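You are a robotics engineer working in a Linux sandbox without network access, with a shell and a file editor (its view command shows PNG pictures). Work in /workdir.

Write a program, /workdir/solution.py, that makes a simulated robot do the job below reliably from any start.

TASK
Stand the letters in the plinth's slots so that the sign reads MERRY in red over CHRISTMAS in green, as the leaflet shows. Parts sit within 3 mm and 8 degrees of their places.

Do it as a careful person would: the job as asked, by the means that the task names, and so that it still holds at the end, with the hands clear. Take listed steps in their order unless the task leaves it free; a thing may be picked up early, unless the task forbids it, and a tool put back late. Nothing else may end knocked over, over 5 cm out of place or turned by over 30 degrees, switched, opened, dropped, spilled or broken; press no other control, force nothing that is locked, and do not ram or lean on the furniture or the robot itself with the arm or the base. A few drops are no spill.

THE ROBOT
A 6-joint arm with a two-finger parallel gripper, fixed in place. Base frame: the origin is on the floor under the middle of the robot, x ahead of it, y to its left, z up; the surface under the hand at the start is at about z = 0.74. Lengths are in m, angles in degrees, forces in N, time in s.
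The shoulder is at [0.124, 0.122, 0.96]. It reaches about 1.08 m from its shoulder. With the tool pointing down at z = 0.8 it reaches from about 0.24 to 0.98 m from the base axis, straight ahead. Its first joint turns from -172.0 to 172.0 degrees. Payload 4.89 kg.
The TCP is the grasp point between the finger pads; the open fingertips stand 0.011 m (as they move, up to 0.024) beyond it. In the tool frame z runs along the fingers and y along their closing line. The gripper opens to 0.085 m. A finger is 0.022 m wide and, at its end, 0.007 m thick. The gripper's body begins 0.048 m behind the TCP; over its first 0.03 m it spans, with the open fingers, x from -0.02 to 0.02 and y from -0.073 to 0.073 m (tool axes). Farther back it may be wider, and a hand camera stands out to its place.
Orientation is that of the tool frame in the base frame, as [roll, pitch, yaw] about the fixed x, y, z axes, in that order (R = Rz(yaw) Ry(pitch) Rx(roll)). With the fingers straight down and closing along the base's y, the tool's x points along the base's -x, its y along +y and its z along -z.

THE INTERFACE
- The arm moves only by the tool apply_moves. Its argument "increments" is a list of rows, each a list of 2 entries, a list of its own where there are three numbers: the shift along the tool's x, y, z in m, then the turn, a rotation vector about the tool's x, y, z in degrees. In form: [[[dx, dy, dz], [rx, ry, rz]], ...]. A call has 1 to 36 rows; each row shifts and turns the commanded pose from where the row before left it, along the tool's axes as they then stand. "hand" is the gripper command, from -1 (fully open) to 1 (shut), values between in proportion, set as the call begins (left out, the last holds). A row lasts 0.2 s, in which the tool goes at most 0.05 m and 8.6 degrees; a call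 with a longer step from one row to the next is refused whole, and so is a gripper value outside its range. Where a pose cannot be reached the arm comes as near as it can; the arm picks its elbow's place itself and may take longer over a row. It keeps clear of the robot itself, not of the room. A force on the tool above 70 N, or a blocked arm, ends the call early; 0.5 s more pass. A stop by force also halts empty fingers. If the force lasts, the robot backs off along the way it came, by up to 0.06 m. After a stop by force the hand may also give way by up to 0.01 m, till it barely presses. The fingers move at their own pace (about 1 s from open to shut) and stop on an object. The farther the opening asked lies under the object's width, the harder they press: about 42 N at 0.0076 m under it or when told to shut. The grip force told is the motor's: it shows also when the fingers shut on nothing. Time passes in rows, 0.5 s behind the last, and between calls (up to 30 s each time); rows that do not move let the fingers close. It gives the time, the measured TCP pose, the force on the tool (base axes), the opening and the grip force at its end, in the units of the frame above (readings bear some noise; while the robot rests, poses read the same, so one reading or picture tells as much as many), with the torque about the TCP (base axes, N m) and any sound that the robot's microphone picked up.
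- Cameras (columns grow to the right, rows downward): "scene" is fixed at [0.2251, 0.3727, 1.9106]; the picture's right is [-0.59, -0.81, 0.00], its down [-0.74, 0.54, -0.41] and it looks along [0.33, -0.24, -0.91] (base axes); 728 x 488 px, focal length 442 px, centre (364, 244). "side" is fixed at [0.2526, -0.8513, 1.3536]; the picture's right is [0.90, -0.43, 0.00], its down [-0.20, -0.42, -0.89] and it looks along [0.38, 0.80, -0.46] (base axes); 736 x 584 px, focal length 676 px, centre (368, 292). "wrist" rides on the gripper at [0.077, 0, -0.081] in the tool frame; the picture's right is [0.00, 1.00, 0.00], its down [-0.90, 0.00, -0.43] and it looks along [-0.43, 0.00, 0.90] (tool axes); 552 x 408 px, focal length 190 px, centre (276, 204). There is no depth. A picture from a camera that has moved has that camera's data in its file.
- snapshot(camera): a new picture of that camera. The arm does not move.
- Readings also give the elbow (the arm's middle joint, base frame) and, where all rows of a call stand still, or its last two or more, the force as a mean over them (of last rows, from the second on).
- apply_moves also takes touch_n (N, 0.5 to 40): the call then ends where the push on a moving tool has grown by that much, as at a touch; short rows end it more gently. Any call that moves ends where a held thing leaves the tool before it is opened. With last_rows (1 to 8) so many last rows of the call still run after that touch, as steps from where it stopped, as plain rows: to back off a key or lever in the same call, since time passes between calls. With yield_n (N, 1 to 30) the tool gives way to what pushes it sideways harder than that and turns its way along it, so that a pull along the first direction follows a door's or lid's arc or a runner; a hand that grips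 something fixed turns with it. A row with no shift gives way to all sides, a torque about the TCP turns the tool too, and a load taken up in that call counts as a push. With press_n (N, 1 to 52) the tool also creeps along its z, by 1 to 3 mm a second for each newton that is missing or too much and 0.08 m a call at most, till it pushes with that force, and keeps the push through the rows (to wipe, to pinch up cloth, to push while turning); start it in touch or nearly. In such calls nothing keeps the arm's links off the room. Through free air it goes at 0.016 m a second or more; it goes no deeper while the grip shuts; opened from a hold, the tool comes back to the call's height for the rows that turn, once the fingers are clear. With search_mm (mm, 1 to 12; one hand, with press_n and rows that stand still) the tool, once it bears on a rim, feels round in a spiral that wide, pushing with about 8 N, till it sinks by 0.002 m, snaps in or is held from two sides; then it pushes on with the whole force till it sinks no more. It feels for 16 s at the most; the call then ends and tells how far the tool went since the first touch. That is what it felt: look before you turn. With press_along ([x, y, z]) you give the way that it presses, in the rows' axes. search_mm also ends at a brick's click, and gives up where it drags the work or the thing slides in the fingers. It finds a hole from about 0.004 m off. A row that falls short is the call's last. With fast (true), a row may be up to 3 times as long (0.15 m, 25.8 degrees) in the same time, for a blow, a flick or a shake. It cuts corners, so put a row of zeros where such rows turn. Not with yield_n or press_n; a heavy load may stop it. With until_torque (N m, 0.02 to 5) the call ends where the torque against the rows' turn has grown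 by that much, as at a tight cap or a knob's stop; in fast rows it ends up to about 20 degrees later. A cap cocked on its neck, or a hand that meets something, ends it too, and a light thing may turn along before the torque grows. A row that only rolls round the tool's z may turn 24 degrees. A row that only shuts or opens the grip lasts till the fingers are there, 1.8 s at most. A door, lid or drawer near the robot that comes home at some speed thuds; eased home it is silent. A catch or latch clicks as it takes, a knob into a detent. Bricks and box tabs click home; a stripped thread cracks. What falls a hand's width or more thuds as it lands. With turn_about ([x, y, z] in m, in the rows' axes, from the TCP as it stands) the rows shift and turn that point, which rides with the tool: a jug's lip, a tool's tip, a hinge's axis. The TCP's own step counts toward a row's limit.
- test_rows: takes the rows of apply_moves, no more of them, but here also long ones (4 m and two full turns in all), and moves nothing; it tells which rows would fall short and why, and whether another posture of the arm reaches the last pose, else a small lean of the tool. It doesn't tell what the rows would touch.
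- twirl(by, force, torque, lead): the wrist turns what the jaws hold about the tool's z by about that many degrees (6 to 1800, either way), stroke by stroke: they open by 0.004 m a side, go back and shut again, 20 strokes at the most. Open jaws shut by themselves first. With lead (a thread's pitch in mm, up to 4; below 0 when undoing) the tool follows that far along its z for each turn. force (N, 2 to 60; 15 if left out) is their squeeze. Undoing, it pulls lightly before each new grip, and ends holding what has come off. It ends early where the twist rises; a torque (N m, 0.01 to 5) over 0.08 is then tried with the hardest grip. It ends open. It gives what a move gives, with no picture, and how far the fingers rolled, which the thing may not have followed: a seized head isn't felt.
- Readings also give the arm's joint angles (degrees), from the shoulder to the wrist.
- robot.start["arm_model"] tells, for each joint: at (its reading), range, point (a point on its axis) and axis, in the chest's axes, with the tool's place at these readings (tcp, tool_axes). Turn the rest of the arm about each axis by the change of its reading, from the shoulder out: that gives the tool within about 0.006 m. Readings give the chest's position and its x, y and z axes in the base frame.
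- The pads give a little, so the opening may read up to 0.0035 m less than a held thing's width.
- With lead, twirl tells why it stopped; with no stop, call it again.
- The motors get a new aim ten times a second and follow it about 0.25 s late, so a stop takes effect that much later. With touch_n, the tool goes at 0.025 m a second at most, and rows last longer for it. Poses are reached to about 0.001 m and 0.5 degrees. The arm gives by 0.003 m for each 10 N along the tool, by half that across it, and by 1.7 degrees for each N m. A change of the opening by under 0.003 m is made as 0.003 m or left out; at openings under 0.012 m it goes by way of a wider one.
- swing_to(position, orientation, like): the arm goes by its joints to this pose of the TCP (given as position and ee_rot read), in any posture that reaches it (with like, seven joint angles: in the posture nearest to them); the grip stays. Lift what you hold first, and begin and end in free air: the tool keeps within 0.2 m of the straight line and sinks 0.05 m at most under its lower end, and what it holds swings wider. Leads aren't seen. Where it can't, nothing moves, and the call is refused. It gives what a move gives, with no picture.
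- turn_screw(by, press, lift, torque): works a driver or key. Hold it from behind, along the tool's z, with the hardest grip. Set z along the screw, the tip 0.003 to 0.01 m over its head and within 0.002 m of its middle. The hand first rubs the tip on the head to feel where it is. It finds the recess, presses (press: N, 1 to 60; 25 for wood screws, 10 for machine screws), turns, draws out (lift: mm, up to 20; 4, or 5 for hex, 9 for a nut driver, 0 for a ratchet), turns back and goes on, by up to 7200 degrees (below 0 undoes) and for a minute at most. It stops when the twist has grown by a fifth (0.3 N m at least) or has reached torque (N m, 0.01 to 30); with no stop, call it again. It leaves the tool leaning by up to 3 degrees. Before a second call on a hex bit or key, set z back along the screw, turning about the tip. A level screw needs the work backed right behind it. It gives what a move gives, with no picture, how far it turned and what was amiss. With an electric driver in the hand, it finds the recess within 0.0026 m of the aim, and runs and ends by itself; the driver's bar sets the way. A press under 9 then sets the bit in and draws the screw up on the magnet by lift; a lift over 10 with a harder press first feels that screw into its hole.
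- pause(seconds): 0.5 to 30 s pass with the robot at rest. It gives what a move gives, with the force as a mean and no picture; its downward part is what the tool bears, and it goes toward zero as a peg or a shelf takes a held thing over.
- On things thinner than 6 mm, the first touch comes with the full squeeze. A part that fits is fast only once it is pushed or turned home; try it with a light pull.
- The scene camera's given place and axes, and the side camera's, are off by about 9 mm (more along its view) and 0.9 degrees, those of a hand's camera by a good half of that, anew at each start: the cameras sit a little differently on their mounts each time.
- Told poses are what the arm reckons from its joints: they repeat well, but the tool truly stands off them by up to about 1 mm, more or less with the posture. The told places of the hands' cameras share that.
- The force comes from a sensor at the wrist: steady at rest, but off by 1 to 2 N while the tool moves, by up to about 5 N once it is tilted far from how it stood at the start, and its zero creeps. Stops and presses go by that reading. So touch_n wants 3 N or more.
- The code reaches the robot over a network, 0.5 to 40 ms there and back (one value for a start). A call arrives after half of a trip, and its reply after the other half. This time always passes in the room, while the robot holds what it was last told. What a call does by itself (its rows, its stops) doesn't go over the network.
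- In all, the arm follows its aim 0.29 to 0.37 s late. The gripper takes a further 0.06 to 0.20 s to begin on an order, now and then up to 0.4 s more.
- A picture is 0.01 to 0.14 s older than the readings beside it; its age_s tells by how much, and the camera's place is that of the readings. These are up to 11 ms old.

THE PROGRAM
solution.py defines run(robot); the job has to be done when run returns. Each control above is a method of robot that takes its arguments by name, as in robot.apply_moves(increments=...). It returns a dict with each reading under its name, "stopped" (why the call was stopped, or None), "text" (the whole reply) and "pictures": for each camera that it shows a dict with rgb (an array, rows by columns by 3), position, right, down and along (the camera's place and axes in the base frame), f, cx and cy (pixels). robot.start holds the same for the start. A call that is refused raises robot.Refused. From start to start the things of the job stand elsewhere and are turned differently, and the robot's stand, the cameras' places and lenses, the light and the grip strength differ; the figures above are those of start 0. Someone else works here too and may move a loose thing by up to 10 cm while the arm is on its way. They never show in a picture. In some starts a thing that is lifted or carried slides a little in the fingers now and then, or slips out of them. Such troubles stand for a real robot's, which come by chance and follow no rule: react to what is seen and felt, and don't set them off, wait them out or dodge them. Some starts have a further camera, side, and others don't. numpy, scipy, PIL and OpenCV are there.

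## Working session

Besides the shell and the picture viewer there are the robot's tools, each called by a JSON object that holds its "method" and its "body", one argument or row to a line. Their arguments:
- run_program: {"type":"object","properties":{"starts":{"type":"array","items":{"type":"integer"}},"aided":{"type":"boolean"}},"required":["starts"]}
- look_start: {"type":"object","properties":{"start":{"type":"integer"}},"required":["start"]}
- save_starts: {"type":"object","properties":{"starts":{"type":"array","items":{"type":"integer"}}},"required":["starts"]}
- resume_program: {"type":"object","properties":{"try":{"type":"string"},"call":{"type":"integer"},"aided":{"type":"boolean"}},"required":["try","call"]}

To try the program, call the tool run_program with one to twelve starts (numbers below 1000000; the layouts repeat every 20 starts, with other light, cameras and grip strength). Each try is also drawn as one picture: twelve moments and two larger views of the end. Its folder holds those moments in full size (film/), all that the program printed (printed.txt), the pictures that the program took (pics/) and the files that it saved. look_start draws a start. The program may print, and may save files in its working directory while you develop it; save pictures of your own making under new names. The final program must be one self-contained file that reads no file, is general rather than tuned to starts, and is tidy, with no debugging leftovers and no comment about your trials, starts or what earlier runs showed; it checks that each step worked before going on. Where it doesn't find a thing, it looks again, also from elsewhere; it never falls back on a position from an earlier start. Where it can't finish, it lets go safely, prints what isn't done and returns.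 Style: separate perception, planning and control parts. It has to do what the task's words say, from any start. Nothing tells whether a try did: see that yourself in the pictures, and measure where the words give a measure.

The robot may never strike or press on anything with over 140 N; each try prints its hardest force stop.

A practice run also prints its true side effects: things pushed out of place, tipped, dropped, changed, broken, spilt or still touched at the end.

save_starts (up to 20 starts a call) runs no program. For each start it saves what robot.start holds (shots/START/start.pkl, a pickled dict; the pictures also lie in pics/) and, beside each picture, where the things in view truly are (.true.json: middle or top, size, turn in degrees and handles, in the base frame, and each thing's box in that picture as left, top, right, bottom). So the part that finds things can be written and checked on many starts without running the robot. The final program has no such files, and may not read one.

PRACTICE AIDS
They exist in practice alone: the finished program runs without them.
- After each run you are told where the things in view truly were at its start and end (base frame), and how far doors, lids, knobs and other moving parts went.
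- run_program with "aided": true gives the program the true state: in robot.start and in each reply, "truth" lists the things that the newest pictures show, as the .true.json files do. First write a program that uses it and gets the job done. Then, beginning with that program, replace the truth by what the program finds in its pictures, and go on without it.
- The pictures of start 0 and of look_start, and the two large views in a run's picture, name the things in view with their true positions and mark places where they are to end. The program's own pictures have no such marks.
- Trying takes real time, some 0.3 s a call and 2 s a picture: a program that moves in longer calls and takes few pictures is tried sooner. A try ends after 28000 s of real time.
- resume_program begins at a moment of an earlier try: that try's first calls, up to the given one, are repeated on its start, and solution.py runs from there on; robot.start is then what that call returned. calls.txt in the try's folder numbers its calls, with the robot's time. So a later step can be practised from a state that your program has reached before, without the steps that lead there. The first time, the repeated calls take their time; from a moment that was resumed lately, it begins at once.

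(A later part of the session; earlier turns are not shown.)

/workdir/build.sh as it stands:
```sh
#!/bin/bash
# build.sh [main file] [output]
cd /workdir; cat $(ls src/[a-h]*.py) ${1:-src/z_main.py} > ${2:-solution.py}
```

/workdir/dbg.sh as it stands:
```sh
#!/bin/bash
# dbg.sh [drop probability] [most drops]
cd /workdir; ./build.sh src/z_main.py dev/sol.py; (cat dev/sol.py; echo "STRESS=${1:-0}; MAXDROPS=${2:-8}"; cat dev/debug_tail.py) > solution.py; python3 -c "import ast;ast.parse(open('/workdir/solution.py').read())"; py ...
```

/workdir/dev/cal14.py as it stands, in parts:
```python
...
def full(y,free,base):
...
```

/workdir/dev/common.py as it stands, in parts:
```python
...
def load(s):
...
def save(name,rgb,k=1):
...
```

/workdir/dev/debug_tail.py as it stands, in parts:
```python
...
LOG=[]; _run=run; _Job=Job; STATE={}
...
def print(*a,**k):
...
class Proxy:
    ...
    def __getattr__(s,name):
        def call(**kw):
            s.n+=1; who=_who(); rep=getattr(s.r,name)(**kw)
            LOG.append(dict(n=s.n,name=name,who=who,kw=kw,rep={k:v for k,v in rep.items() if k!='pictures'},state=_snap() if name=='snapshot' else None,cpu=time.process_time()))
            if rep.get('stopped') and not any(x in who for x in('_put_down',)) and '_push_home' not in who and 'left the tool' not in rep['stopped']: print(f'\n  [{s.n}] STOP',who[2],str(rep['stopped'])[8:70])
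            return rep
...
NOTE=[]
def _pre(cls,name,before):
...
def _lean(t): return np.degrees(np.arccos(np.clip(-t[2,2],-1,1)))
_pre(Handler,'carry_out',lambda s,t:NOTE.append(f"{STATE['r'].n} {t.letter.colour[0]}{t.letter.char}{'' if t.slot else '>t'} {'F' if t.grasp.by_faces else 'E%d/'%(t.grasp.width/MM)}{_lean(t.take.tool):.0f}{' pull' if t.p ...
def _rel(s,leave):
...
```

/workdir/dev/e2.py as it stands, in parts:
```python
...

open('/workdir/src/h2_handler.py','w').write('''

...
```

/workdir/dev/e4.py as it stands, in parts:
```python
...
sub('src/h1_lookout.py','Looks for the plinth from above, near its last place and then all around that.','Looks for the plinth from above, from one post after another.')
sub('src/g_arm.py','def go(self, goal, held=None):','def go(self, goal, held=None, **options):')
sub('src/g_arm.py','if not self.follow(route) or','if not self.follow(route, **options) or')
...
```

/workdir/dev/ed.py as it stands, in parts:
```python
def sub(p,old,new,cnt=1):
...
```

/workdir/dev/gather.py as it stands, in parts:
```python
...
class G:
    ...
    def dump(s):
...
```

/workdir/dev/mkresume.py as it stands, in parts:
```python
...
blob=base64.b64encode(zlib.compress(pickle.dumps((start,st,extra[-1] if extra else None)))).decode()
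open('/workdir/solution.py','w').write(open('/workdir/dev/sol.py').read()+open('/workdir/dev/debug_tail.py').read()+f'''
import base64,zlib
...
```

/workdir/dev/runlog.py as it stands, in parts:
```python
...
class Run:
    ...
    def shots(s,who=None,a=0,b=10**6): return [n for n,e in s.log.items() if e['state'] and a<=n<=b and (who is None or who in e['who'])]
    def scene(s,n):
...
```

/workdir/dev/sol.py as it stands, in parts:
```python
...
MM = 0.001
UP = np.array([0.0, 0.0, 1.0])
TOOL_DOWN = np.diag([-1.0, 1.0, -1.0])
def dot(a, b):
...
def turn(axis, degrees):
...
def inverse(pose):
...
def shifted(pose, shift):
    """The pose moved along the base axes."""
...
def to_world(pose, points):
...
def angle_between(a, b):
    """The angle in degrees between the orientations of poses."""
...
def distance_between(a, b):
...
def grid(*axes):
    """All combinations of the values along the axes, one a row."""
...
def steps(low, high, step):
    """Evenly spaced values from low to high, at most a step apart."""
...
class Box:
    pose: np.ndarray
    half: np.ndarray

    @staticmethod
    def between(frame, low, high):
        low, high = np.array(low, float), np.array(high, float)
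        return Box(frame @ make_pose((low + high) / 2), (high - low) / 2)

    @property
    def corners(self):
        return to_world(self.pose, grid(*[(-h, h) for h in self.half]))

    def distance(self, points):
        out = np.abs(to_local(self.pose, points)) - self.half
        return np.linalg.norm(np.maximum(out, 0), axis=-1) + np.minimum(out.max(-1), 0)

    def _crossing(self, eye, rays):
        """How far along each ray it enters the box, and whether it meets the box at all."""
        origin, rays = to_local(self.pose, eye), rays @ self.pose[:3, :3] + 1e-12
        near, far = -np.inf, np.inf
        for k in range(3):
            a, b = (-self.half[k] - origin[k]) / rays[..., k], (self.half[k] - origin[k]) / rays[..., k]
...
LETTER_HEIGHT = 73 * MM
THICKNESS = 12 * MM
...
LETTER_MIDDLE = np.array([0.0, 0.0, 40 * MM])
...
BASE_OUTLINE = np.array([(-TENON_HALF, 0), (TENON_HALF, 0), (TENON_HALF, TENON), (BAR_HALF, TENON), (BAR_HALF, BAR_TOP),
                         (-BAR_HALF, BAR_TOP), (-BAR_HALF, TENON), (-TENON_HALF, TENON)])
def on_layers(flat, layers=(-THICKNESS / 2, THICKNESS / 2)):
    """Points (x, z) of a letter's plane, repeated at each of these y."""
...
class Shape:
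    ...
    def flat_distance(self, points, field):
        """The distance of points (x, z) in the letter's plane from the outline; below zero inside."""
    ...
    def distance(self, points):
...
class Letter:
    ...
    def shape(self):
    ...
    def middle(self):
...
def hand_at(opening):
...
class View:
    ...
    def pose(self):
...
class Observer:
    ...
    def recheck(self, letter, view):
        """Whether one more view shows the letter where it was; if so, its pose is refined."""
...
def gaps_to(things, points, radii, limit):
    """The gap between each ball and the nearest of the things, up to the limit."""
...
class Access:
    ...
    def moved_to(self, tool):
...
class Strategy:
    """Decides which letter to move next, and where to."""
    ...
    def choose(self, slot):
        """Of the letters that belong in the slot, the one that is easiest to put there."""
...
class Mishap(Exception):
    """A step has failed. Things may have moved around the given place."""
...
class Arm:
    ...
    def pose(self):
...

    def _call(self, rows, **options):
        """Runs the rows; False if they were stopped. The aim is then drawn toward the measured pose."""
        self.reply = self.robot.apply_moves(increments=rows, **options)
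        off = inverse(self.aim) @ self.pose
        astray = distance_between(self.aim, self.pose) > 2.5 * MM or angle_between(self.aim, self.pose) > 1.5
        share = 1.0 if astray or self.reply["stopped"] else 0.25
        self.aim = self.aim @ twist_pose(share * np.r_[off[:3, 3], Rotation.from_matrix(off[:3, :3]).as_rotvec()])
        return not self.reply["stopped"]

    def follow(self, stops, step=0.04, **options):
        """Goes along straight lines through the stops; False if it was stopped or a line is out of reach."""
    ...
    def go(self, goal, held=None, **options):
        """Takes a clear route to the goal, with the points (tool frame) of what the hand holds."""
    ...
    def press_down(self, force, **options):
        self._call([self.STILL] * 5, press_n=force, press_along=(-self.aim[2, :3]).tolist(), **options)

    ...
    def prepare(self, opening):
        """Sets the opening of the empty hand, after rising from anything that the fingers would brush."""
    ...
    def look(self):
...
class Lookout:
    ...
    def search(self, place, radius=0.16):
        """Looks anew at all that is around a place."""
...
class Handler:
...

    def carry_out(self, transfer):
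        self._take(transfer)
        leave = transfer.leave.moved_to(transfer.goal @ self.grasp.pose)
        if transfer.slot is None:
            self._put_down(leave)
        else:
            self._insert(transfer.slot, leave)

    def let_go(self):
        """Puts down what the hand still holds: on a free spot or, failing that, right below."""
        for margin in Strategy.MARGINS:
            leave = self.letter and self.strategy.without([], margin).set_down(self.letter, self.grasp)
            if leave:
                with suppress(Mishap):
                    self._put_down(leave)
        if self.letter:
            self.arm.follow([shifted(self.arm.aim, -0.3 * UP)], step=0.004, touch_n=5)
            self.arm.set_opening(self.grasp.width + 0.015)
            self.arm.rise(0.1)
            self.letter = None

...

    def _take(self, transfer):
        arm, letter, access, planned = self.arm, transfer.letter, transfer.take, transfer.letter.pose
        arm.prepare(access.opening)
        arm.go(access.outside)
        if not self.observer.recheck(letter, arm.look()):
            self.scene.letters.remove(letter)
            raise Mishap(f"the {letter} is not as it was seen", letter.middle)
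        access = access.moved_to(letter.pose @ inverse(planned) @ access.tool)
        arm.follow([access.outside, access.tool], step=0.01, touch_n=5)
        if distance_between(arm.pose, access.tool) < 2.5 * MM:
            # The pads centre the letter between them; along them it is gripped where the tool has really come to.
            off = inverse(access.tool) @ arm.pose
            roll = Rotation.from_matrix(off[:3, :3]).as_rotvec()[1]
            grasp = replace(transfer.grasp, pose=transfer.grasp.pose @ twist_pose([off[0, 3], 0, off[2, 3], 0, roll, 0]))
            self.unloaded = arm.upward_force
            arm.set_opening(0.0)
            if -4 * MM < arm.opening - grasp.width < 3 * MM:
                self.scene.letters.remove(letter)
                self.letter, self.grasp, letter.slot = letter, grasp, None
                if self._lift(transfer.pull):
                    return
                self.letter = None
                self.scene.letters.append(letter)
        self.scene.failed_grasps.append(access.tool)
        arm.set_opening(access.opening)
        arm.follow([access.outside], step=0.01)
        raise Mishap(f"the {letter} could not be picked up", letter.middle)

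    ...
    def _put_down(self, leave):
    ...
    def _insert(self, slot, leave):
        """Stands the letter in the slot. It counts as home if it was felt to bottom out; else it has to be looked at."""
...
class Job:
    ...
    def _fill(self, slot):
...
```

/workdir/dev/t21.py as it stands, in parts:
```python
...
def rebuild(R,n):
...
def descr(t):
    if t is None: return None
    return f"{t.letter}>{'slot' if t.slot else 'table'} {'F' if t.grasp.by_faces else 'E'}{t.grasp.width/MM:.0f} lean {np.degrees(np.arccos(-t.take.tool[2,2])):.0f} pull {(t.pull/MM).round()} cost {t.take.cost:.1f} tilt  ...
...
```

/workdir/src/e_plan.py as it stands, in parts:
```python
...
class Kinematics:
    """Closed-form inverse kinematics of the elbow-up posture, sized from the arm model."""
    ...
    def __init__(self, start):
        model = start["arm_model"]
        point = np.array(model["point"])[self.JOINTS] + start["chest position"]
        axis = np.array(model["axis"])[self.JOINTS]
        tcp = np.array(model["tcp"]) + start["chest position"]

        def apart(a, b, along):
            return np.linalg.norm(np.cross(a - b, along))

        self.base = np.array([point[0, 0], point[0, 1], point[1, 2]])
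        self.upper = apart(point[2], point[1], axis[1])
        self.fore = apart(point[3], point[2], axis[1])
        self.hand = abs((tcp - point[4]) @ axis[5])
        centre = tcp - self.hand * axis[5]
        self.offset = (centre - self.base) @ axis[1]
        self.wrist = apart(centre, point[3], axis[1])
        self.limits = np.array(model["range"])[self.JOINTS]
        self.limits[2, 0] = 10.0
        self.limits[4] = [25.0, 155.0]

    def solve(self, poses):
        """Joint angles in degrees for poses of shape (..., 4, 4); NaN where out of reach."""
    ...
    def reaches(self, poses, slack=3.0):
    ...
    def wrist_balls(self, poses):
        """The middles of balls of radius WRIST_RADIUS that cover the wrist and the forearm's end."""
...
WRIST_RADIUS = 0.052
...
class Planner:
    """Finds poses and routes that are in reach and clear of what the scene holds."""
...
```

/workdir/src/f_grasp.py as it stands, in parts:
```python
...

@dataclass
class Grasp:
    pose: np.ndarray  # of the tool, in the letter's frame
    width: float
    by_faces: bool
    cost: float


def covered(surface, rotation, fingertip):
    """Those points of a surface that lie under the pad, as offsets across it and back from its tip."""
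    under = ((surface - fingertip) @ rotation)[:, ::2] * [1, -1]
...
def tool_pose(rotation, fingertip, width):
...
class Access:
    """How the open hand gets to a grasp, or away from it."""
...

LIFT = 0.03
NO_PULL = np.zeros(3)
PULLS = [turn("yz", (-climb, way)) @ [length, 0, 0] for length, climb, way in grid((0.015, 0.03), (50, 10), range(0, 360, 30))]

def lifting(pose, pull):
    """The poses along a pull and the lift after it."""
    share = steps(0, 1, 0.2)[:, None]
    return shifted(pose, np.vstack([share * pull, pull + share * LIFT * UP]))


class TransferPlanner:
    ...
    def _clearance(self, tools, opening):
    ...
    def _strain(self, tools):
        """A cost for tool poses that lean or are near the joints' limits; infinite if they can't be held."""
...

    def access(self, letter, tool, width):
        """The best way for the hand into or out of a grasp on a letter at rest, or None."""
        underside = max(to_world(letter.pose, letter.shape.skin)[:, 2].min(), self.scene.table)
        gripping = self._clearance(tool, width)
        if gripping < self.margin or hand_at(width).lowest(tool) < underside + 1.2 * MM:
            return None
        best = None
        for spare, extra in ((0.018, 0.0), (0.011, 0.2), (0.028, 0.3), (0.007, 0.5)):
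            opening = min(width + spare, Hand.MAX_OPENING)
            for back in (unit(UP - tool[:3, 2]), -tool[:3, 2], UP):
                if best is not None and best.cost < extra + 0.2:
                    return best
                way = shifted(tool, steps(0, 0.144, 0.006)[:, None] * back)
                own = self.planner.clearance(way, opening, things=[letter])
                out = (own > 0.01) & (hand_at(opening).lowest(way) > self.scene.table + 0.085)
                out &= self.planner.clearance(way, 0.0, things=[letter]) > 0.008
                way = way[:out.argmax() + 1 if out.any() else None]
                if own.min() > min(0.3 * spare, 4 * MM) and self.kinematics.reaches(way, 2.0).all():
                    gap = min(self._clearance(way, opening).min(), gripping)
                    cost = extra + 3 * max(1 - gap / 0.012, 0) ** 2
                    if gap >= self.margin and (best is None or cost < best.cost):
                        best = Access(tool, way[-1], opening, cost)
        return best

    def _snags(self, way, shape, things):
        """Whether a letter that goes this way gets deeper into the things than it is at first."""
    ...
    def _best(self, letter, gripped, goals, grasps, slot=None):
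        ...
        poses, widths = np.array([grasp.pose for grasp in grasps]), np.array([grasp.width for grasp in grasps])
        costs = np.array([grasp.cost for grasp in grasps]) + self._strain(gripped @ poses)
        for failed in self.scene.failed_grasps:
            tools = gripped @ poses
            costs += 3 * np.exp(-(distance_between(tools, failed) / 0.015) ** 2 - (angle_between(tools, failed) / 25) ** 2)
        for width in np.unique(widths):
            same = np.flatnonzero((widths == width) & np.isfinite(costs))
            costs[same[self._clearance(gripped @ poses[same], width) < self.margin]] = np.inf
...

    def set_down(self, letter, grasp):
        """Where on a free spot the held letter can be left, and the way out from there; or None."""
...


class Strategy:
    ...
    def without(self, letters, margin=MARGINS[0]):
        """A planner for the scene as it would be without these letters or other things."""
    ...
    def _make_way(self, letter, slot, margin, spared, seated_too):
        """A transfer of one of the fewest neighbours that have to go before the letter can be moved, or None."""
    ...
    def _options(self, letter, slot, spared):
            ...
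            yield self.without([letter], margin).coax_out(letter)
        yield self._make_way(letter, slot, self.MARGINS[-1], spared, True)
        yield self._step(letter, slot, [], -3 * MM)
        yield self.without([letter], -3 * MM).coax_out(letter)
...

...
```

```bash
cd /workdir/dev && export OMP_NUM_THREADS=1 OPENBLAS_NUM_THREADS=1 && cat > t23.py <<'EOF'
from runlog import *
import re,collections
np.set_printoptions(precision=3,suppress=True,linewidth=200)
out,start=pickle.load(open('/workdir/runs/014_start0/body.pkl','rb')); K=Kinematics(start); print(K.base,K.limits.T)
print(collections.Counter(re.sub(r'[0-9.]+','#',t)[:110] for _,t in out).most_common(6))
good=[];bad=[]
for line,t in out:
    if 'body' in t:
        k=int(re.search(r'row (\d+)',t).group(1)); bad.append(line[k]); good+=list(line[max(1,k-3):k])
    elif 'every row' in t: good+=list(line[-3:])
good,bad=np.array(good),np.array(bad); pickle.dump((good,bad),open('cache/body.pkl','wb'))
for b in bad[:14]: print(K.solve(b).round(),(K.wrist_balls(b)[[0,3,6]]-K.base).round(2).tolist())
print([t for _,t in out if 'body' in t][0][:400])
EOF
python3 t23.py
```

```text
[0.06 0.   0.96] [[-170.  -95.   10.  -66.   25. -175.]
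 [ 170.  112.  164.  273.  155.  175.]]
[('every row is in reach', 360), ("would fall short: row # (row #: the arm would meet the robot's body; short by # m and # degrees; no clear post", 8), ("would fall short: row #, # (row #: the arm would meet the robot's body; short by # m and # degrees; no clear p", 8), ("would fall short: row #, #, # (row #: the arm would meet the robot's body; short by # m and # degrees; no clea", 7), ("would fall short: row #, #, #, #, #, #, # (row #: the arm would meet the robot's body; short by # m and # degr", 4), ("would fall short: row #, #, #, #, # (row #: the arm would meet the robot's body; short by # m and # degrees; n", 4)]
[  36.  -22.  140.  131.   88. -127.] [[0.15, 0.27, 0.23], [0.07, 0.22, 0.21], [0.15, 0.11, 0.21]]
[-55. -26. 161. 135.  48.  72.] [[0.22, -0.08, 0.1], [0.16, 0.0, 0.1], [0.06, -0.07, 0.1]]
[-21.  -0. 151. 113. 109. -81.] [[0.3, 0.03, 0.02], [0.23, 0.05, 0.08], [0.18, -0.06, 0.08]]
[-62.   8. 160. 135.  40.  75.] [[0.23, -0.14, -0.02], [0.19, -0.06, 0.04], [0.07, -0.12, 0.04]]
[-85. -49. 150.  91.  76.  -9.] [[0.15, -0.15, 0.18], [0.14, -0.05, 0.2], [0.01, -0.06, 0.2]]
[-86. -56. 140.  64.  74. -78.] [[0.14, -0.12, 0.25], [0.14, -0.03, 0.28], [0.01, -0.04, 0.28]]
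[ 34. -32. 150. 136. 116.   9.] [[0.1, 0.23, 0.21], [0.03, 0.18, 0.18], [0.1, 0.07, 0.18]]
[  4. -44. 159. 145.  77.  -1.] [[0.14, 0.14, 0.19], [0.05, 0.14, 0.14], [0.06, 0.01, 0.14]]
[-12.  21. 159. 191. 133.  97.] [[0.27, 0.08, 0.02], [0.17, 0.1, 0.0], [0.15, -0.02, 0.0]]
[-106.  -71.  154.  101.   75. -105.] [[0.11, -0.12, 0.22], [0.13, -0.02, 0.18], [0.01, 0.01, 0.18]]
[-84. -54. 149.  61.  48.  30.] [[0.15, -0.11, 0.16], [0.14, -0.03, 0.22], [0.01, -0.05, 0.22]]
[-79. -65. 156.  81.  34. -52.] [[0.15, -0.08, 0.15], [0.13, 0.02, 0.17], [0.01, -0.0, 0.17]]
[-45. -62. 148.  86.  90.  15.] [[0.18, 0.01, 0.23], [0.11, 0.08, 0.23], [0.02, -0.01, 0.23]]
[-110.  -12.  133.   62.   68. -114.] [[0.03, -0.33, 0.13], [0.04, -0.28, 0.22], [-0.08, -0.24, 0.22]]
would fall short: row 26, 27, 28, 29, 30, 31, 32 (row 26: the arm would meet the robot's body; short by 0.018 m and 6.0 degrees; another posture of the arm reaches the last pose)
```

```bash
cd /workdir/dev && export OMP_NUM_THREADS=1 OPENBLAS_NUM_THREADS=1 && cat > t24.py <<'EOF'
from runlog import *
np.set_printoptions(precision=3,suppress=True,linewidth=200)
out,start=pickle.load(open('/workdir/runs/014_start0/body.pkl','rb')); K=Kinematics(start)
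good,bad=pickle.load(open('cache/body.pkl','rb')); hand=hand_at(0.085)
def feats(P):
    W=K.wrist_balls(P); H=to_world(P,hand.centres)
    pts=np.concatenate([H,W],1); rad=np.r_[hand.radii,np.full(W.shape[1],WRIST_RADIUS)]
    q=np.radians(K.solve(P)); o=np.stack([np.cos(q[:,0]),np.sin(q[:,0]),0*q[:,0]],-1); side=np.cross(UP,o)
    sh=K.base+0.137*side; el=sh+K.upper*(np.sin(q[:,1:2])*o+np.cos(q[:,1:2])*UP)
    def seg(a,b,p):
        t=np.clip(dot(p-a[:,None],(b-a)[:,None])/dot(b-a,b-a)[:,None],0,1); return np.linalg.norm(p-a[:,None]-t[...,None]*(b-a)[:,None],axis=-1)
    n=len(P); B=np.tile(K.base,(n,1))
    return np.stack([(seg(B-UP,B,pts)-rad).min(1),(seg(sh,el,pts)-rad).min(1),(seg(B,sh,pts)-rad).min(1),np.degrees(q[:,2]),np.degrees(q[:,3]),np.degrees(q[:,4]),np.degrees(q[:,5]),np.linalg.norm((P[:,:3,3]-K.base)[:,:2],axis=1)],1)
fb,fg=feats(bad),feats(good); print(fb[np.argsort(fb[:,1])]); print(np.percentile(fg,[0,1,5,25],axis=0))
EOF
python3 t24.py
```

```text
[[   0.085    0.056    0.073  161.214  135.032   48.427   72.408    0.35 ]
 [   0.126    0.061    0.066  143.756   61.246   69.754  -57.512    0.22 ]
 [   0.093    0.062    0.074  160.046  168.363  111.175  -44.974    0.309]
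 [   0.155    0.063    0.063  150.239   90.865   75.906   -8.743    0.227]
 [   0.087    0.065    0.085  160.996  104.043   53.984 -121.782    0.303]
 [   0.094    0.066    0.074  159.964  193.475   58.813   30.876    0.422]
 [   0.098    0.066    0.082  159.41   147.736   86.869   -4.232    0.269]
 [   0.097    0.067    0.084  159.52   134.887   39.693   74.594    0.351]
 [   0.151    0.067    0.067  151.235   76.382   59.619 -106.163    0.264]
 [   0.152    0.068    0.068  151.457   94.713   76.628 -117.979    0.225]
 [   0.097    0.068    0.086  159.584  126.752   79.364   57.806    0.265]
 [   0.098    0.069    0.078  159.357  190.817  132.908   96.995    0.281]
 [   0.119    0.07     0.07   156.293   80.938   34.22   -51.555    0.344]
 [   0.1      0.07     0.088  159.13   129.086   84.765  113.909    0.265]
 [   0.103    0.071    0.086  158.66   151.443   78.514 -157.623    0.292]
 [   0.17     0.071    0.071  148.844   61.389   47.791   30.062    0.298]
 [   0.103    0.071    0.087  158.701  144.625   77.098   -0.775    0.325]
 [   0.155    0.072    0.072  151.024   92.744   60.826  -22.006    0.283]
 [   0.111    0.072    0.072  147.746   85.854   89.866   14.622    0.178]
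 [   0.135    0.073    0.073  152.878  105.939   99.053   12.08     0.177]
 [   0.132    0.074    0.075  139.592   63.748   73.632  -77.976    0.209]
 [   0.115    0.074    0.07   147.73    92.278   98.209  -92.107    0.173]
 [   0.111    0.078    0.092  157.472  162.967   92.454  115.556    0.343]
 [   0.121    0.078    0.078  146.038   86.139   82.102  -63.13     0.176]
 [   0.177    0.079    0.079  147.813   78.251   55.699   37.014    0.284]
 [   0.134    0.08     0.08   154.161  101.127   74.799 -104.905    0.251]
 [   0.163    0.082    0.082  145.66    88.242   72.768  -97.756    0.227]
 [   0.099    0.083    0.099  159.173   82.202   29.897 -143.816    0.352]
 [   0.176    0.085    0.085  147.989   88.767   63.838   65.446    0.272]
 [   0.166    0.086    0.086  149.414   96.208   73.441   74.102    0.253]
 [   0.119    0.087    0.105  156.357  134.976   82.522  -78.234    0.303]
 [   0.156    0.088    0.088  150.894   97.837   76.778   43.984    0.238]
 [   0.093    0.094    0.068  144.223   77.312   95.519 -164.662    0.144]
 [   0.197    0.103    0.105  132.501   62.29    67.624 -113.944    0.252]
 [   0.098    0.124    0.125  150.667  112.565  109.425  -81.313    0.142]
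 [   0.163    0.126    0.147  149.83   136.404  115.7      9.265    0.287]
 [   0.145    0.135    0.13   143.35    97.016   85.857  -35.608    0.181]
 [   0.151    0.144    0.169  144.365  112.257   87.255   55.771    0.199]
 [   0.221    0.156    0.213  139.989  131.122   87.737 -127.07     0.368]
 [   0.225    0.158    0.179  139.29   106.034   91.813  119.585    0.274]]
[[   0.097    0.065    0.078   21.087   25.51    30.978 -172.86     0.141]
 [   0.104    0.077    0.086   62.982   50.419   39.252 -164.626    0.161]
 [   0.123    0.093    0.101   93.998   68.45    53.404 -149.311    0.206]
 [   0.176    0.135    0.151  121.591   94.337   79.095  -82.312    0.288]]
```

```bash
cd /workdir/dev && export OMP_NUM_THREADS=1 OPENBLAS_NUM_THREADS=1 && cat > t24.py <<'EOF'
from runlog import *
np.set_printoptions(precision=3,suppress=True,linewidth=200)
out,start=pickle.load(open('/workdir/runs/014_start0/body.pkl','rb')); K=Kinematics(start); print(K.upper,K.fore,K.wrist,K.offset,K.hand)
good,bad=pickle.load(open('cache/body.pkl','rb'))
def feats(P):
    q=np.radians(K.solve(P)); joint=K.upper+K.fore*np.exp(1j*q[:,2]); centre=joint+K.wrist*np.exp(1j*(q[:,2]-q[:,3]+np.pi/2*0))
    link=np.exp(1j*(q[:,2]-q[:,3]+np.pi/2)); centre=joint+K.wrist*link
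    d=lambda p: np.abs(p-np.clip(p.real,0,K.upper))
    return np.stack([np.minimum(d(joint),d(centre)),np.linalg.norm((P[:,:3,3]-K.base)[:,:2],axis=1),np.abs(centre),np.linalg.norm(np.cross(K.wrist_balls(P)[:,0]-K.base,K.wrist_balls(P)[:,0]*0+UP),axis=1),np.sqrt(np.linalg.norm(K.wrist_balls(P)[:,0]-K.base,axis=1)**2-K.offset**2)],1)
fb,fg=feats(bad),feats(good); print(fb[np.argsort(fb[:,0])][18:]); print(np.percentile(fg,[0,1,5,25],axis=0))
for th in (0.13,0.14,0.15,0.16,0.17):
  for r in (0.0,0.2): print(th,r,((fb[:,0]<th)|(fb[:,1]<r)).mean(),((fg[:,0]<th)|(fg[:,1]<r)).mean().round(3))
EOF
python3 t24.py
```

```text
0.4250318426961873 0.39197695276235306 0.10002885319833868 0.13402311165140995 0.24206899999999995
[[0.189 0.264 0.215 0.204 0.215]
 [0.19  0.283 0.243 0.191 0.243]
 [0.191 0.238 0.251 0.215 0.251]
 [0.192 0.142 0.272 0.302 0.272]
 [0.195 0.227 0.246 0.21  0.246]
 [0.197 0.287 0.301 0.255 0.301]
 [0.199 0.253 0.259 0.192 0.259]
 [0.203 0.298 0.207 0.187 0.207]
 [0.208 0.272 0.259 0.207 0.259]
 [0.209 0.284 0.244 0.233 0.244]
 [0.209 0.178 0.256 0.177 0.256]
 [0.209 0.173 0.266 0.197 0.266]
 [0.219 0.176 0.269 0.301 0.269]
 [0.221 0.227 0.276 0.3   0.276]
 [0.228 0.199 0.318 0.343 0.318]
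 [0.229 0.144 0.269 0.169 0.269]
 [0.232 0.22  0.245 0.22  0.245]
 [0.234 0.181 0.305 0.333 0.305]
 [0.252 0.368 0.368 0.313 0.368]
 [0.254 0.209 0.28  0.187 0.28 ]
 [0.256 0.274 0.347 0.264 0.347]
 [0.289 0.252 0.33  0.331 0.33 ]]
[[0.137 0.141 0.177 0.169 0.177]
 [0.146 0.161 0.237 0.196 0.237]
 [0.164 0.206 0.257 0.225 0.257]
 [0.222 0.288 0.312 0.306 0.312]]
0.13 0.0 0.05 0.0
0.13 0.2 0.25 0.046
0.14 0.0 0.25 0.002
0.14 0.2 0.45 0.048
0.15 0.0 0.3 0.014
0.15 0.2 0.5 0.06
0.16 0.0 0.375 0.038
0.16 0.2 0.575 0.082
0.17 0.0 0.375 0.065
0.17 0.2 0.575 0.109
```

```bash
cd /workdir/dev && export OMP_NUM_THREADS=1 OPENBLAS_NUM_THREADS=1 && cat > /tmp/e.py <<'EOF'
from ed import *
F='/workdir/src/f_grasp.py'; H='/workdir/src/h2_handler.py'; Z='/workdir/src/z_main.py'; E='/workdir/src/e_plan.py'
sub(E,"        self.limits[2, 0] = 10.0\n","        self.limits[2] = [10.0, 159.0]\n")
sub(F,'''LIFT = 0.03
''','''@dataclass
class Drag:
    """The shut fingertips press on a lying letter and draw it over the table."""
    letter: Letter
    touch: Access
    shift: np.ndarray


LIFT = 0.03
''')
sub(F,'''    def set_down(self, letter, grasp):''','''    def _touches(self, letter):
        """Poses in which the shut fingertips bear on the upper face of a lying letter, with their costs."""
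        normal = letter.pose[:3, 1] * np.sign(letter.pose[2, 1])
        flat = grid(steps(-20 * MM, 20 * MM, 2 * MM), steps(0, LETTER_HEIGHT, 2 * MM))
        flat = flat[letter.shape.flat_distance(flat, letter.shape.solid_field) < 0]
        backing = (np.linalg.norm(flat[:, None] - flat, axis=-1) < 9 * MM).mean(1)
        face = to_world(letter.pose, on_layers(flat, (0.0,))) + THICKNESS / 2 * normal
        spots = np.unique(np.round(flat / 0.012)[np.argsort(-backing)], axis=0, return_index=True)[1]
        for spot, yaw, lean in itertools.product(np.argsort(-backing)[spots], range(0, 360, 30), (0, -20, 20, -40, 40)):
            rotation = turn("z", yaw) @ turn("x", lean) @ TOOL_DOWN
            tool = tool_pose(rotation, face[spot] + 7 * MM * np.sin(np.radians(abs(lean))) * UP, 0.0)
            yield tool, 2 * (1 - backing[spot] / backing.max())

    def drag_out(self, letter):
        """A drag that gives a letter that lies flat more room, or None."""
        if abs(letter.pose[2, 1]) < 0.9:
            return None
        def room(shift):
            skin = to_world(shifted(letter.pose, shift), letter.shape.skin)
            return gaps_to(self.things, skin, 0.0, 0.04).mean() + gaps_to(self.things, skin, 0.0, 0.04).min()

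        share = steps(0, 1, 0.1)[:, None]
        shifts = [shift for shift in DRAGS if room(shift) > room(NO_PULL) + 5 * MM and letter.middle[0] + shift[0] > 0.3
                  and not self._snags(shifted(letter.pose, share * shift), letter.shape, self.things)]
        tools, costs = map(np.array, zip(*self._touches(letter)))
        costs += self._strain(tools) + self._setbacks(tools)
        costs[self._clearance(tools, 0.0) < self.margin] = np.inf
        order = np.argsort(costs)[:min(np.isfinite(costs).sum(), 40)]
        for shift in sorted(shifts, key=lambda shift: 0.1 * np.linalg.norm(shift) - room(shift))[:8]:
            for tool in tools[order]:
                way = shifted(tool, np.vstack([share * LIFT * UP, share * shift, shift + share * LIFT * UP]))
                if self.kinematics.reaches(way, 2.0).all() and self._clearance(way, 0.0).min() >= self.margin:
                    return Drag(letter, Access(tool, shifted(tool, LIFT * UP), 0.0, 0.0), shift)
        return None

    def set_down(self, letter, grasp):''')
sub(F,'''        costs = np.array([grasp.cost for grasp in grasps]) + self._strain(gripped @ poses)
        for failed in self.scene.failed_grasps:
            tools = gripped @ poses
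            costs += 3 * np.exp(-(distance_between(tools, failed) / 0.015) ** 2 - (angle_between(tools, failed) / 25) ** 2)
''','''        costs = np.array([grasp.cost for grasp in grasps]) + self._strain(gripped @ poses) + self._setbacks(gripped @ poses)
''')
sub(F,'''    def access(self, letter, tool, width):''','''    def _setbacks(self, tools):
        """A cost for tool poses like those in which the hand has failed before."""
        return sum(3 * np.exp(-(distance_between(tools, failed) / 0.015) ** 2 - (angle_between(tools, failed) / 25) ** 2)
                   for failed in self.scene.failed_grasps)

    def access(self, letter, tool, width):''')
sub(F,'''

def lifting(pose, pull):''','''DRAGS = [turn("z", way) @ [length, 0, 0] for length, way in grid((0.02, 0.04, 0.07, 0.11), range(0, 360, 15))]


def lifting(pose, pull):''')
sub(F,'''        yield self._make_way(letter, slot, self.MARGINS[-1], spared, True)
''','''            yield self.without([letter], margin).drag_out(letter)
        yield self._make_way(letter, slot, self.MARGINS[-1], spared, True)
''')
EOF
python3 /tmp/e.py && cd .. && ./dbg.sh && cd dev && sed -i 's/    if t is None: return None/    if t is None: return None\n    if isinstance(t,Drag): return f"drag {t.letter} {(t.shift\/MM).round()} lean {np.degrees(np.arccos(-t.touch.tool[2,2])):.0f} at {(to_local(t.letter.pose,t.touch.tool[:3,3])\/MM).round()}"/' t21.py && for a in "013_start28 400 gC" "013_start25 1400 rR" "013_start21 456 gI"; do python3 t21.py $a | tr '\n' '|'; echo; done
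```

```text
Traceback (most recent call last):
  File "/tmp/e.py", line 1, in <module>
    from ed import *
ModuleNotFoundError: No module named 'ed'
```

```bash
cd /workdir/dev && export OMP_NUM_THREADS=1 OPENBLAS_NUM_THREADS=1 PYTHONPATH=/workdir/dev && python3 /tmp/e.py && cd .. && ./dbg.sh && cd dev && sed -i 's/    if t is None: return None/    if t is None: return None\n    if isinstance(t,Drag): return f"drag {t.letter} {(t.shift\/MM).round()} lean {np.degrees(np.arccos(-t.touch.tool[2,2])):.0f} at {(to_local(t.letter.pose,t.touch.tool[:3,3])\/MM).round()}"/' t21.py && for a in "013_start28 400 gC" "013_start25 1400 rR" "013_start21 456 gI"; do python3 t21.py $a | tr '\n' '|'; echo; done
```

```text
Traceback (most recent call last):
  File "/tmp/e.py", line 3, in <module>
    sub(E,"        self.limits[2, 0] = 10.0\n","        self.limits[2] = [10.0, 159.0]\n")
    ~~~^^^^^^^^^^^^^^^^^^^^^^^^^^^^^^^^^^^^^^^^^^^^^^^^^^^^^^^^^^^^^^^^^^^^^^^^^^^^^^^^^^^
  File "/workdir/dev/ed.py", line 2, in sub
    p='/workdir/'+p; s=open(p).read(); assert old in s,(p,old); open(p,'w').write(s.replace(old,new,cnt))
                       ~~~~^^^
FileNotFoundError: [Errno 2] No such file or directory: '/workdir//workdir/src/e_plan.py'
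```

```bash
cd /workdir/dev && export OMP_NUM_THREADS=1 OPENBLAS_NUM_THREADS=1 PYTHONPATH=/workdir/dev && sed -i "s#'/workdir/src#'src#g" /tmp/e.py && python3 /tmp/e.py && cd .. && ./dbg.sh && cd dev && sed -i 's/    if t is None: return None/    if t is None: return None\n    if isinstance(t,Drag): return f"drag {t.letter} {(t.shift\/MM).round()} lean {np.degrees(np.arccos(-t.touch.tool[2,2])):.0f} at {(to_local(t.letter.pose,t.touch.tool[:3,3])\/MM).round()}"/' t21.py && for a in "013_start28 400 gC" "013_start25 1400 rR" "013_start21 456 gI"; do python3 t21.py $a | tr '\n' '|'; echo; done
```

```text
(no output)
```

```bash
cd /workdir/dev && export OMP_NUM_THREADS=1 OPENBLAS_NUM_THREADS=1 PYTHONPATH=/workdir/dev; cat ../build.sh; grep -c Drag sol.py; sed -i 's/    if t is None: return None/    if t is None: return None\n    if isinstance(t,Drag): return f"drag {t.letter} {(t.shift\/MM).round()} lean {np.degrees(np.arccos(-t.touch.tool[2,2])):.0f} at {(to_local(t.letter.pose,t.touch.tool[:3,3])\/MM).round()}"/' t21.py; for a in "013_start28 400 gC" "013_start25 1400 rR" "013_start21 456 gI"; do python3 t21.py $a | tr '\n' '|'; echo; done
```

```text
#!/bin/bash
# build.sh [main file] [output]
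cd /workdir; cat $(ls src/[a-h]*.py) ${1:-src/z_main.py} > ${2:-solution.py}
2


Traceback (most recent call last):
  File "/workdir/dev/t21.py", line 2, in <module>
    from runlog import *
  File "/workdir/dev/runlog.py", line 1, in <module>
    from common import *
  File "/workdir/dev/common.py", line 1, in <module>
    import pickle, json, numpy as np, cv2, glob
ModuleNotFoundError: No module named 'cv2'
Traceback (most recent call last):
  File "/workdir/dev/t21.py", line 2, in <module>
    from runlog import *
  File "/workdir/dev/runlog.py", line 1, in <module>
    from common import *
  File "/workdir/dev/common.py", line 1, in <module>
    import pickle, json, numpy as np, cv2, glob
ModuleNotFoundError: No module named 'cv2'
Traceback (most recent call last):
  File "/workdir/dev/t21.py", line 2, in <module>
    from runlog import *
  File "/workdir/dev/runlog.py", line 1, in <module>
    from common import *
  File "/workdir/dev/common.py", line 1, in <module>
    import pickle, json, numpy as np, cv2, glob
ModuleNotFoundError: No module named 'cv2'
```

```bash
cd /workdir/dev && export OMP_NUM_THREADS=1 OPENBLAS_NUM_THREADS=1; grep -c "isinstance(t,Drag)" t21.py; for a in "013_start28 400 gC" "013_start25 1400 rR" "013_start21 456 gI"; do python3 t21.py $a | tr '\n' '|'; echo; done
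```

```text
1

[0.8044 0.2362 0.7481] 90.00008927950768|None 0|None 0|None 0|None 2|None 2|None 2|None 2|drag red R [-17.  10.   0.] lean 0 at [ -6. -30.  41.] 3|red R>table F12 lean 0 pull [0. 0. 0.] cost 0.0 tilt 0 5|None 5|None 5|None 5|
Traceback (most recent call last):
  File "/workdir/dev/t21.py", line 13, in <module>
    slot=[s for s in sc.empty_slots if s.colour[0]+s.char==sys.argv[3]][0]; L=St.choose(slot); print(L.middle,L.tilt); t=time.time()
                                                                                                     ^^^^^^^^
AttributeError: 'NoneType' object has no attribute 'middle'
Traceback (most recent call last):
  File "/workdir/dev/t21.py", line 13, in <module>
    slot=[s for s in sc.empty_slots if s.colour[0]+s.char==sys.argv[3]][0]; L=St.choose(slot); print(L.middle,L.tilt); t=time.time()
                                                                                                     ^^^^^^^^
AttributeError: 'NoneType' object has no attribute 'middle'
```

```bash
cd /workdir/dev && export OMP_NUM_THREADS=1 OPENBLAS_NUM_THREADS=1; cat t22.py | head -20; python3 -c "
from runlog import *
for name,c,ch,p in (('013_start28','green','C',(0.54,0.225)),('013_start25','red','R',(0.805,0.233)),('013_start21','green','I',(0.554,-0.018))):
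    R=Run(name); ns=[n for n in R.shots() if any(l[0]==c and l[1]==ch and np.linalg.norm(to_world(l[2],LETTER_MIDDLE)[:2]-p)<0.02 for l in R.log[n]['state']['letters'])]
    print(name,ns[:12],[R.log[n]['who'][3] for n in ns[:4]])
"
```

```text
from t21 import *
def crop(R,ns,name,nm):
    t=[x for n in ns for x in R.truth(n,name) if x['tilt']>3 or x['centre'][2]<0.78]; t=t[-1]; c=np.array(t['centre']); print(nm,t)
    V=[R.view(n) for n in ns]; sc=R.scene(ns[-1]+0); out=[]
    rays=np.array([v.eye-c for v in V]); ok=[v.shows(c[None]+0.01*UP,sc.blockers)[0] for v in V]
    order=sorted([i for i in range(len(V)) if ok[i]],key=lambda i:np.linalg.norm(rays[i])-0.2*unit(rays[i])[2])[:3]
    for i in order:
        u=V[i].project(c[None])[0]; out.append(cv2.resize(cv2.getRectSubPix(V[i].rgb,(130,110),tuple(map(float,u))),None,fx=3,fy=3,interpolation=cv2.INTER_CUBIC))
    return np.hstack(out+[out[0]*0]*(3-len(out)))
if __name__=='__main__':
  rows=[]
  for run,a,b,name in (('013_start21',456,506,'green letter i'),('013_start25',1400,1440,'red letter r'),('013_start28',400,440,'green letter c')):
    R=Run(run); ns=R.shots(None,a,b); rows.append(crop(R,ns,name,run)); sc=R.scene(R.shots(None,b)[0])
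    for L in sc.letters:
        if f'{L.colour} letter {L.char.lower()}'==name and not L.slot: print('  believed',to_world(L.pose,np.array([0,0,0.0365])),L.tilt,L.pose[:3,:3].round(2).tolist())
  save('a',np.vstack(rows))
  R=Run('013_start21'); R.show(510,512); R=Run('013_start25'); R.show(616,623)
013_start28 [402, 404, 406, 408, 410, 412, 414, 416, 418, 420, 422, 424] ['_advance', '_advance', 'search', 'search']
013_start25 [289, 291, 293, 295, 298, 310, 312, 315, 321, 323, 329, 331] ['_advance', '_advance', '_advance', '_advance']
013_start21 [481, 483, 485, 487, 489, 491, 493, 495, 497, 499, 501, 503] ['_advance', '_advance', 'search', 'search']
```

```bash
cd /workdir/dev && export OMP_NUM_THREADS=1 OPENBLAS_NUM_THREADS=1; for a in "013_start28 406 gC" "013_start21 485 gI"; do python3 t21.py $a | tr '\n' '|'; echo; done; cat > t25.py <<'EOF'
# top view of the believed scene around a letter
from t21 import *
def draw(sc,c,half=0.13,px=420,extra=()):
    img=np.full((px,px,3),200,np.uint8); k=px/2/half
    P=lambda p:np.round(np.stack([-(p[...,1]-c[1])*k+px/2,-(p[...,0]-c[0])*k+px/2],-1)).astype(np.int32)
    g=grid(np.arange(px),np.arange(px)); w=np.stack([c[0]-(g[:,0]-px/2)/k,c[1]-(g[:,1]-px/2)/k,0*g[:,0]+sc.table+0.005],1)
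    img[(sc.clutter.distance(w)<=1e-4).reshape(px,px)]=(170,150,110)
    for b in sc.blockers: cv2.polylines(img,[cv2.convexHull(P(b.corners))],True,(0,0,0),1)
    for l in sc.letters:
        for y in (-.006,.006):
            for o in l.shape.outlines+[BASE_OUTLINE]: cv2.polylines(img,[P(to_world(l.pose,on_layers(o,(y,))))],True,(220,0,0) if l.colour=='red' else (0,130,0),1)
    for p in extra:
        for q in P(p): cv2.circle(img,tuple(q),1,(0,0,255),-1)
    return img
if __name__=='__main__':
    out=[]
    for name,n,who in (('013_start28',406,'gC'),('013_start25',1400,'rR'),('013_start21',485,'gI')):
        R=Run(name); sc=rebuild(R,R.shots(None,n)[0]); St=Strategy(Planner(Kinematics(R.start),sc)); slot=[s for s in sc.empty_slots if s.colour[0]+s.char==who][0]; L=St.choose(slot)
        d=St.without([L],0.5*MM).drag_out(L); h=hand_at(0.0)
        out.append(draw(sc,L.middle,extra=[] if d is None else [to_world(shifted(L.pose,d.shift),L.shape.skin),to_world(d.touch.tool,h.centres[h.centres[:,2]>0.015])]))
    save('a',np.hstack(out))
EOF
python3 t25.py
```

```text
[0.5368 0.2227 0.7474] 89.99999842715704|None 0|None 0|None 0|drag green C [-78. -78.   0.] lean 0 at [  2. -30.   8.] 1|None 1|None 1|None 1|drag green C [-78. -78.   0.] lean 0 at [  2. -30.   8.] 1|None 2|None 2|None 2|None 2|
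[ 0.5557 -0.0217  0.7464] 91.61520992425261|None 0|None 0|None 0|drag green I [-40.   0.   0.] lean 0 at [  0. -30.   7.] 1|None 1|None 1|None 1|drag green I [-40.   0.   0.] lean nan at [  0. -30.   7.] 1|None 2|None 2|None 2|None 2|/workdir/dev/t21.py:9: RuntimeWarning: invalid value encountered in arccos
  if isinstance(t,Drag): return f"drag {t.letter} {(t.shift/MM).round()} lean {np.degrees(np.arccos(-t.touch.tool[2,2])):.0f} at {(to_local(t.letter.pose,t.touch.tool[:3,3])/MM).round()}"
```

View /workdir/viz/a.png

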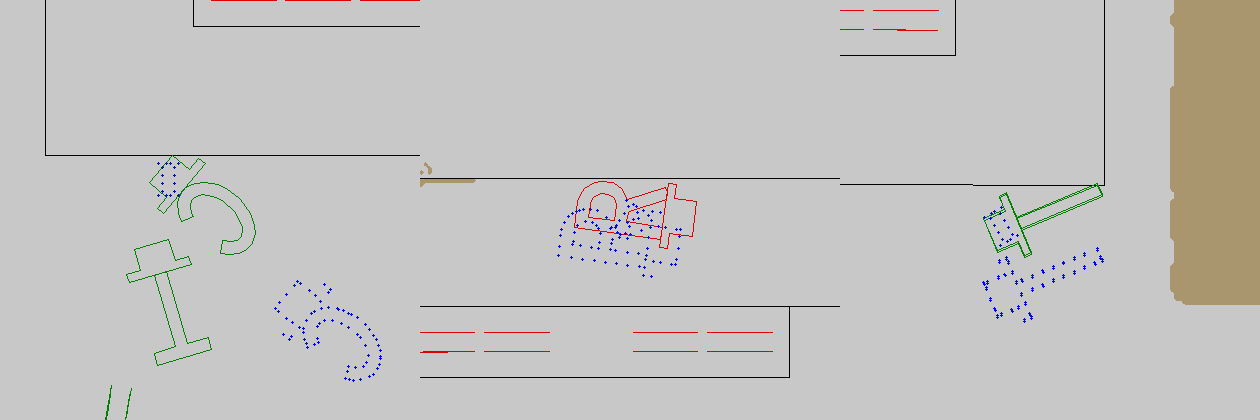

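```bash
cd /workdir/dev && export OMP_NUM_THREADS=1 OPENBLAS_NUM_THREADS=1; cat > e.py <<'EOF'
from ed import *
F='src/f_grasp.py'; H='src/h2_handler.py'; Z='src/z_main.py'
between(H,"    def carry_out(self, transfer):","    def let_go(self):",'''    def carry_out(self, move):
        if isinstance(move, Drag):
            self._drag(move)
            return
        self._take(move)
        leave = move.leave.moved_to(move.goal @ self.grasp.pose)
        if move.slot is None:
            self._put_down(leave)
        else:
            self._insert(move.slot, leave)

''')
between(H,"    def _take(self, transfer):","        arm.follow([access.outside, access.tool], step=0.01, touch_n=5)",'''    def _approach(self, letter, access):
        """Goes to where the access begins and looks at the letter; gives the access for the pose that is then seen."""
        arm, planned = self.arm, letter.pose
        arm.prepare(access.opening)
        try:
            arm.go(access.outside)
        except Mishap:
            self.scene.failed_grasps.append(access.tool)
            raise
        if not self.observer.recheck(letter, arm.look()):
            self.scene.letters.remove(letter)
            raise Mishap(f"the {letter} is not as it was seen", letter.middle)
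        return access.moved_to(letter.pose @ inverse(planned) @ access.tool)

    def _drag(self, drag):
        """Draws the letter along under the fingertips. It has to be looked at afterwards."""
        arm, letter = self.arm, drag.letter
        touch = self._approach(letter, drag.touch)
        self.scene.failed_grasps.append(touch.tool)
        arm.follow([touch.outside, shifted(touch.tool, -6 * MM * UP)], step=0.002, touch_n=4)
        if abs(arm.pose[2, 3] - touch.tool[2, 3]) < 5 * MM:
            arm.follow([shifted(arm.aim, drag.shift)], step=0.005, press_n=5, press_along=arm.downward)
            letter.pose = shifted(letter.pose, drag.shift)
        letter.views = ()
        arm.follow([shifted(arm.aim, LIFT * UP)], step=0.01)

    def _take(self, transfer):
        arm, letter = self.arm, transfer.letter
        access = self._approach(letter, transfer.take)
''')
G='src/g_arm.py'
sub(G,"press_along=(-self.aim[2, :3]).tolist()","press_along=self.downward")
sub(G,'''    def _call(self, rows''','''    @property
    def downward(self):
        """The way down, in the tool's axes."""
        return (-self.aim[2, :3]).tolist()

    def _call(self, rows''')
sub('dev/debug_tail.py','''_pre(Handler,'carry_out',lambda s,t:NOTE.append(f"''','''_pre(Handler,'carry_out',lambda s,t:NOTE.append(f"{STATE['r'].n} drag {t.letter} {(t.shift[:2]/MM).round()}") if isinstance(t,Drag) else NOTE.append(f"''')
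sub('dev/debug_tail.py',"for x in('_put_down',))","for x in('_put_down','_drag'))")
EOF
cat ed.py; python3 e.py; cd ..; ./dbg.sh; cd dev; cat > x2.py <<'EOF'
def experiment(p,job,st):
    slot=[s for s in job.scene.empty_slots if s.colour[0]+s.char==WHO][0]
    job._fill(slot); print(slot in job.scene.empty_slots)
    for e in LOG:
        if '_drag' in e['who'] and '_approach' not in e['who']: print(e['n'],np.round(e['rep']['position'],4).tolist(),e['rep']['ft_force'],(e['rep']['stopped'] or '')[:40])
EOF
(echo "WHO='gC'"; cat x2.py) > /tmp/x.py; grep -n "STRESS" mkresume.py || sed -i "s#open('/workdir/dev/sol.py').read()+#open('/workdir/dev/sol.py').read()+'STRESS=0;MAXDROPS=0\\\\n'+#" mkresume.py; python3 mkresume.py 013_start28 406 /tmp/x.py; sed -n 404,408p ../runs/013_start28/calls.txt
```

```text
def sub(p,old,new,cnt=1):
    p='/workdir/'+p; s=open(p).read(); assert old in s,(p,old); open(p,'w').write(s.replace(old,new,cnt))
def between(p,a,b,new):
    p='/workdir/'+p; s=open(p).read(); i=s.index(a); j=s.index(b,i) if b else len(s); open(p,'w').write(s[:i]+new+s[j:])
404 784.0 s snapshot
405 787.1 s apply_moves
406 787.1 s snapshot
407 790.0 s apply_moves
408 790.0 s snapshot
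```

{"method": "resume_program", "body": {
  "try": "013_start28",
  "call": 406,
  "aided": true
}}

```text
start 28: the program ran to its end; ended at 932 s after 69 calls; force stops 0; side effects: none; picture: runs/015_start28/film.png
truly, at the start (base frame, m): red letter m middle [0.584, 0.551, 0.776], turned 76.0 degrees; red letter e middle [0.584, -0.184, 0.782], turned -90.0 degrees; red letter r middle [0.491, -0.054, 0.776], turned -147.0 degrees; red letter r middle [0.584, -0.256, 0.782], turned -90.0 degrees; red letter y middle [0.808, -0.157, 0.776], turned 178.0 degrees; green letter c middle [0.523, 0.593, 0.776], turned -105.0 degrees; green letter h middle [0.48, 0.535, 0.776], turned 16.0 degrees; green letter r middle [0.82, -0.299, 0.776], turned 158.0 degrees; green letter i middle [0.441, -0.236, 0.776], turned -131.0 degrees; green letter s middle [0.409, 0.281, 0.776], turned 171.0 degrees; green letter t middle [0.526, 0.258, 0.776], turned 110.0 degrees; green letter m middle [0.826, 0.46, 0.776], turned -49.0 degrees; green letter a middle [0.644, -0.184, 0.782], turned -90.0 degrees; green letter s middle [0.845, 0.402, 0.776], turned 87.0 degrees; stepped sign plinth middle [0.634, 0.11, 0.781], turned -90.0 degrees; green letter n middle [0.524, 0.404, 0.782], turned -90.0 degrees
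truly, at the end (base frame, m): red letter m middle [0.674, 0.202, 0.844], turned -90.0 degrees; red letter e middle [0.674, 0.156, 0.844], turned -90.0 degrees; red letter r middle [0.674, 0.11, 0.844], turned -90.0 degrees; red letter r middle [0.674, 0.065, 0.844], turned -90.0 degrees; red letter y middle [0.674, 0.019, 0.844], turned -90.0 degrees; green letter c middle [0.598, 0.294, 0.788], turned -90.0 degrees; green letter h middle [0.48, 0.535, 0.776], turned 16.0 degrees; green letter r middle [0.82, -0.299, 0.776], turned 158.0 degrees; green letter i middle [0.441, -0.236, 0.776], turned -131.0 degrees; green letter s middle [0.409, 0.281, 0.776], turned 171.0 degrees; green letter t middle [0.482, 0.249, 0.746], turned 106.0 degrees; green letter m middle [0.826, 0.46, 0.776], turned -49.0 degrees; green letter a middle [0.644, -0.184, 0.782], turned -90.0 degrees; green letter s middle [0.845, 0.402, 0.776], turned 87.0 degrees; green letter n middle [0.524, 0.404, 0.782], turned -90.0 degrees; pale letter holder middle [0.614, 0.44, 0.75], turned -90.0 degrees
5 drag green C [-78. -78.]; ! green C is not where it was. 38 gC>t E40/45; 55 gC F0; False
8 [0.5553, 0.2488, 0.7757] [0.3, -1.2, 0.8] stopped in row 21: the force on the tool
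9 [0.4788, 0.1718, 0.7755] [1.1, 0.7, 4.0] 
10 [0.478, 0.1714, 0.8046] [0.0, -0.8, -0.5] 
calls 69 cpu 5 t 931.9
```

```bash
cd /workdir/dev && export OMP_NUM_THREADS=1 OPENBLAS_NUM_THREADS=1; python3 -c "
import pickle
d=pickle.load(open('/workdir/runs/015_start28/log.pkl','rb'))
for e in d['log'][:16]:
    t=e['rep'].get('truth') or []; t=t['things'] if isinstance(t,dict) else t
    print(e['n'],e['who'][1:3],[(x['centre'],x.get('turn',x.get('yaw')),x['tilt']) for x in t if x['name']=='green letter c'],e['rep'].get('ft_force'))
print(d['log'][8]['rep']['text'][:700])
"; (echo "WHO='gI'"; cat x2.py) > /tmp/x.py; python3 mkresume.py 013_start21 485 /tmp/x.py
```

```text
1 ['set_opening', 'prepare'] [([0.54, 0.225, 0.746], 140.0, 90)] [0.1, -0.7, -0.3]
2 ['follow', 'go'] [([0.54, 0.225, 0.746], 140.0, 90)] [-0.2, -1.7, -0.2]
3 ['_visit', 'inspect'] [([0.54, 0.225, 0.746], 140.0, 90)] None
4 ['follow', 'go'] [([0.54, 0.225, 0.746], 140.0, 90)] [-0.8, -0.3, 0.0]
5 ['_visit', 'inspect'] [([0.54, 0.225, 0.746], 140.0, 90)] None
6 ['follow', 'go'] [([0.54, 0.225, 0.746], 140.0, 90)] [0.0, -1.2, -0.1]
7 ['_approach', '_drag'] [([0.54, 0.225, 0.746], 140.0, 90)] None
8 ['follow', '_drag'] [([0.54, 0.225, 0.746], 140.0, 90)] [0.3, -1.2, 0.8]
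9 ['follow', '_drag'] [([0.481, 0.163, 0.746], 140.0, 90)] [1.1, 0.7, 4.0]
10 ['follow', '_drag'] [([0.48, 0.163, 0.746], 140.0, 90)] [0.0, -0.8, -0.5]
11 ['follow', 'go'] [([0.48, 0.163, 0.746], 140.0, 90)] [-0.5, -0.3, -0.4]
12 ['_visit', 'inspect'] [([0.48, 0.163, 0.746], 140.0, 90)] None
13 ['follow', 'go'] [([0.48, 0.163, 0.746], 140.0, 90)] [0.4, -1.1, -0.9]
14 ['_visit', 'inspect'] [([0.48, 0.163, 0.746], 140.0, 90)] None
15 ['follow', 'go'] [([0.48, 0.163, 0.746], 140.0, 90)] [-0.4, -1.2, -0.6]
16 ['_visit', '_views_of'] [([0.48, 0.163, 0.746], 140.0, 90)] None
time_s: 812.3
position: [0.4788, 0.1718, 0.7755]
ee_rot: [179.8, -0.1, -179.9]
ft_force: [1.1, 0.7, 4.0]
moment: [0.13, -0.01, 0.01]
gripper_width: 0.0
gripper_force: 15.3
joint angles: [5.0, 19.6, 0.0, 131.4, 150.9, 89.8, 4.8]
elbow: [0.201, 0.0189, 1.3601]
joints allow a turn about the tool's z of: [170.0, -180.0]
chest position: [0.0, 0.0001, 0.96]
chest axes: [[1.0, 0.0, 0.0001], [0.0, 1.0, 0.0], [-0.0001, 0.0, 1.0]]
```

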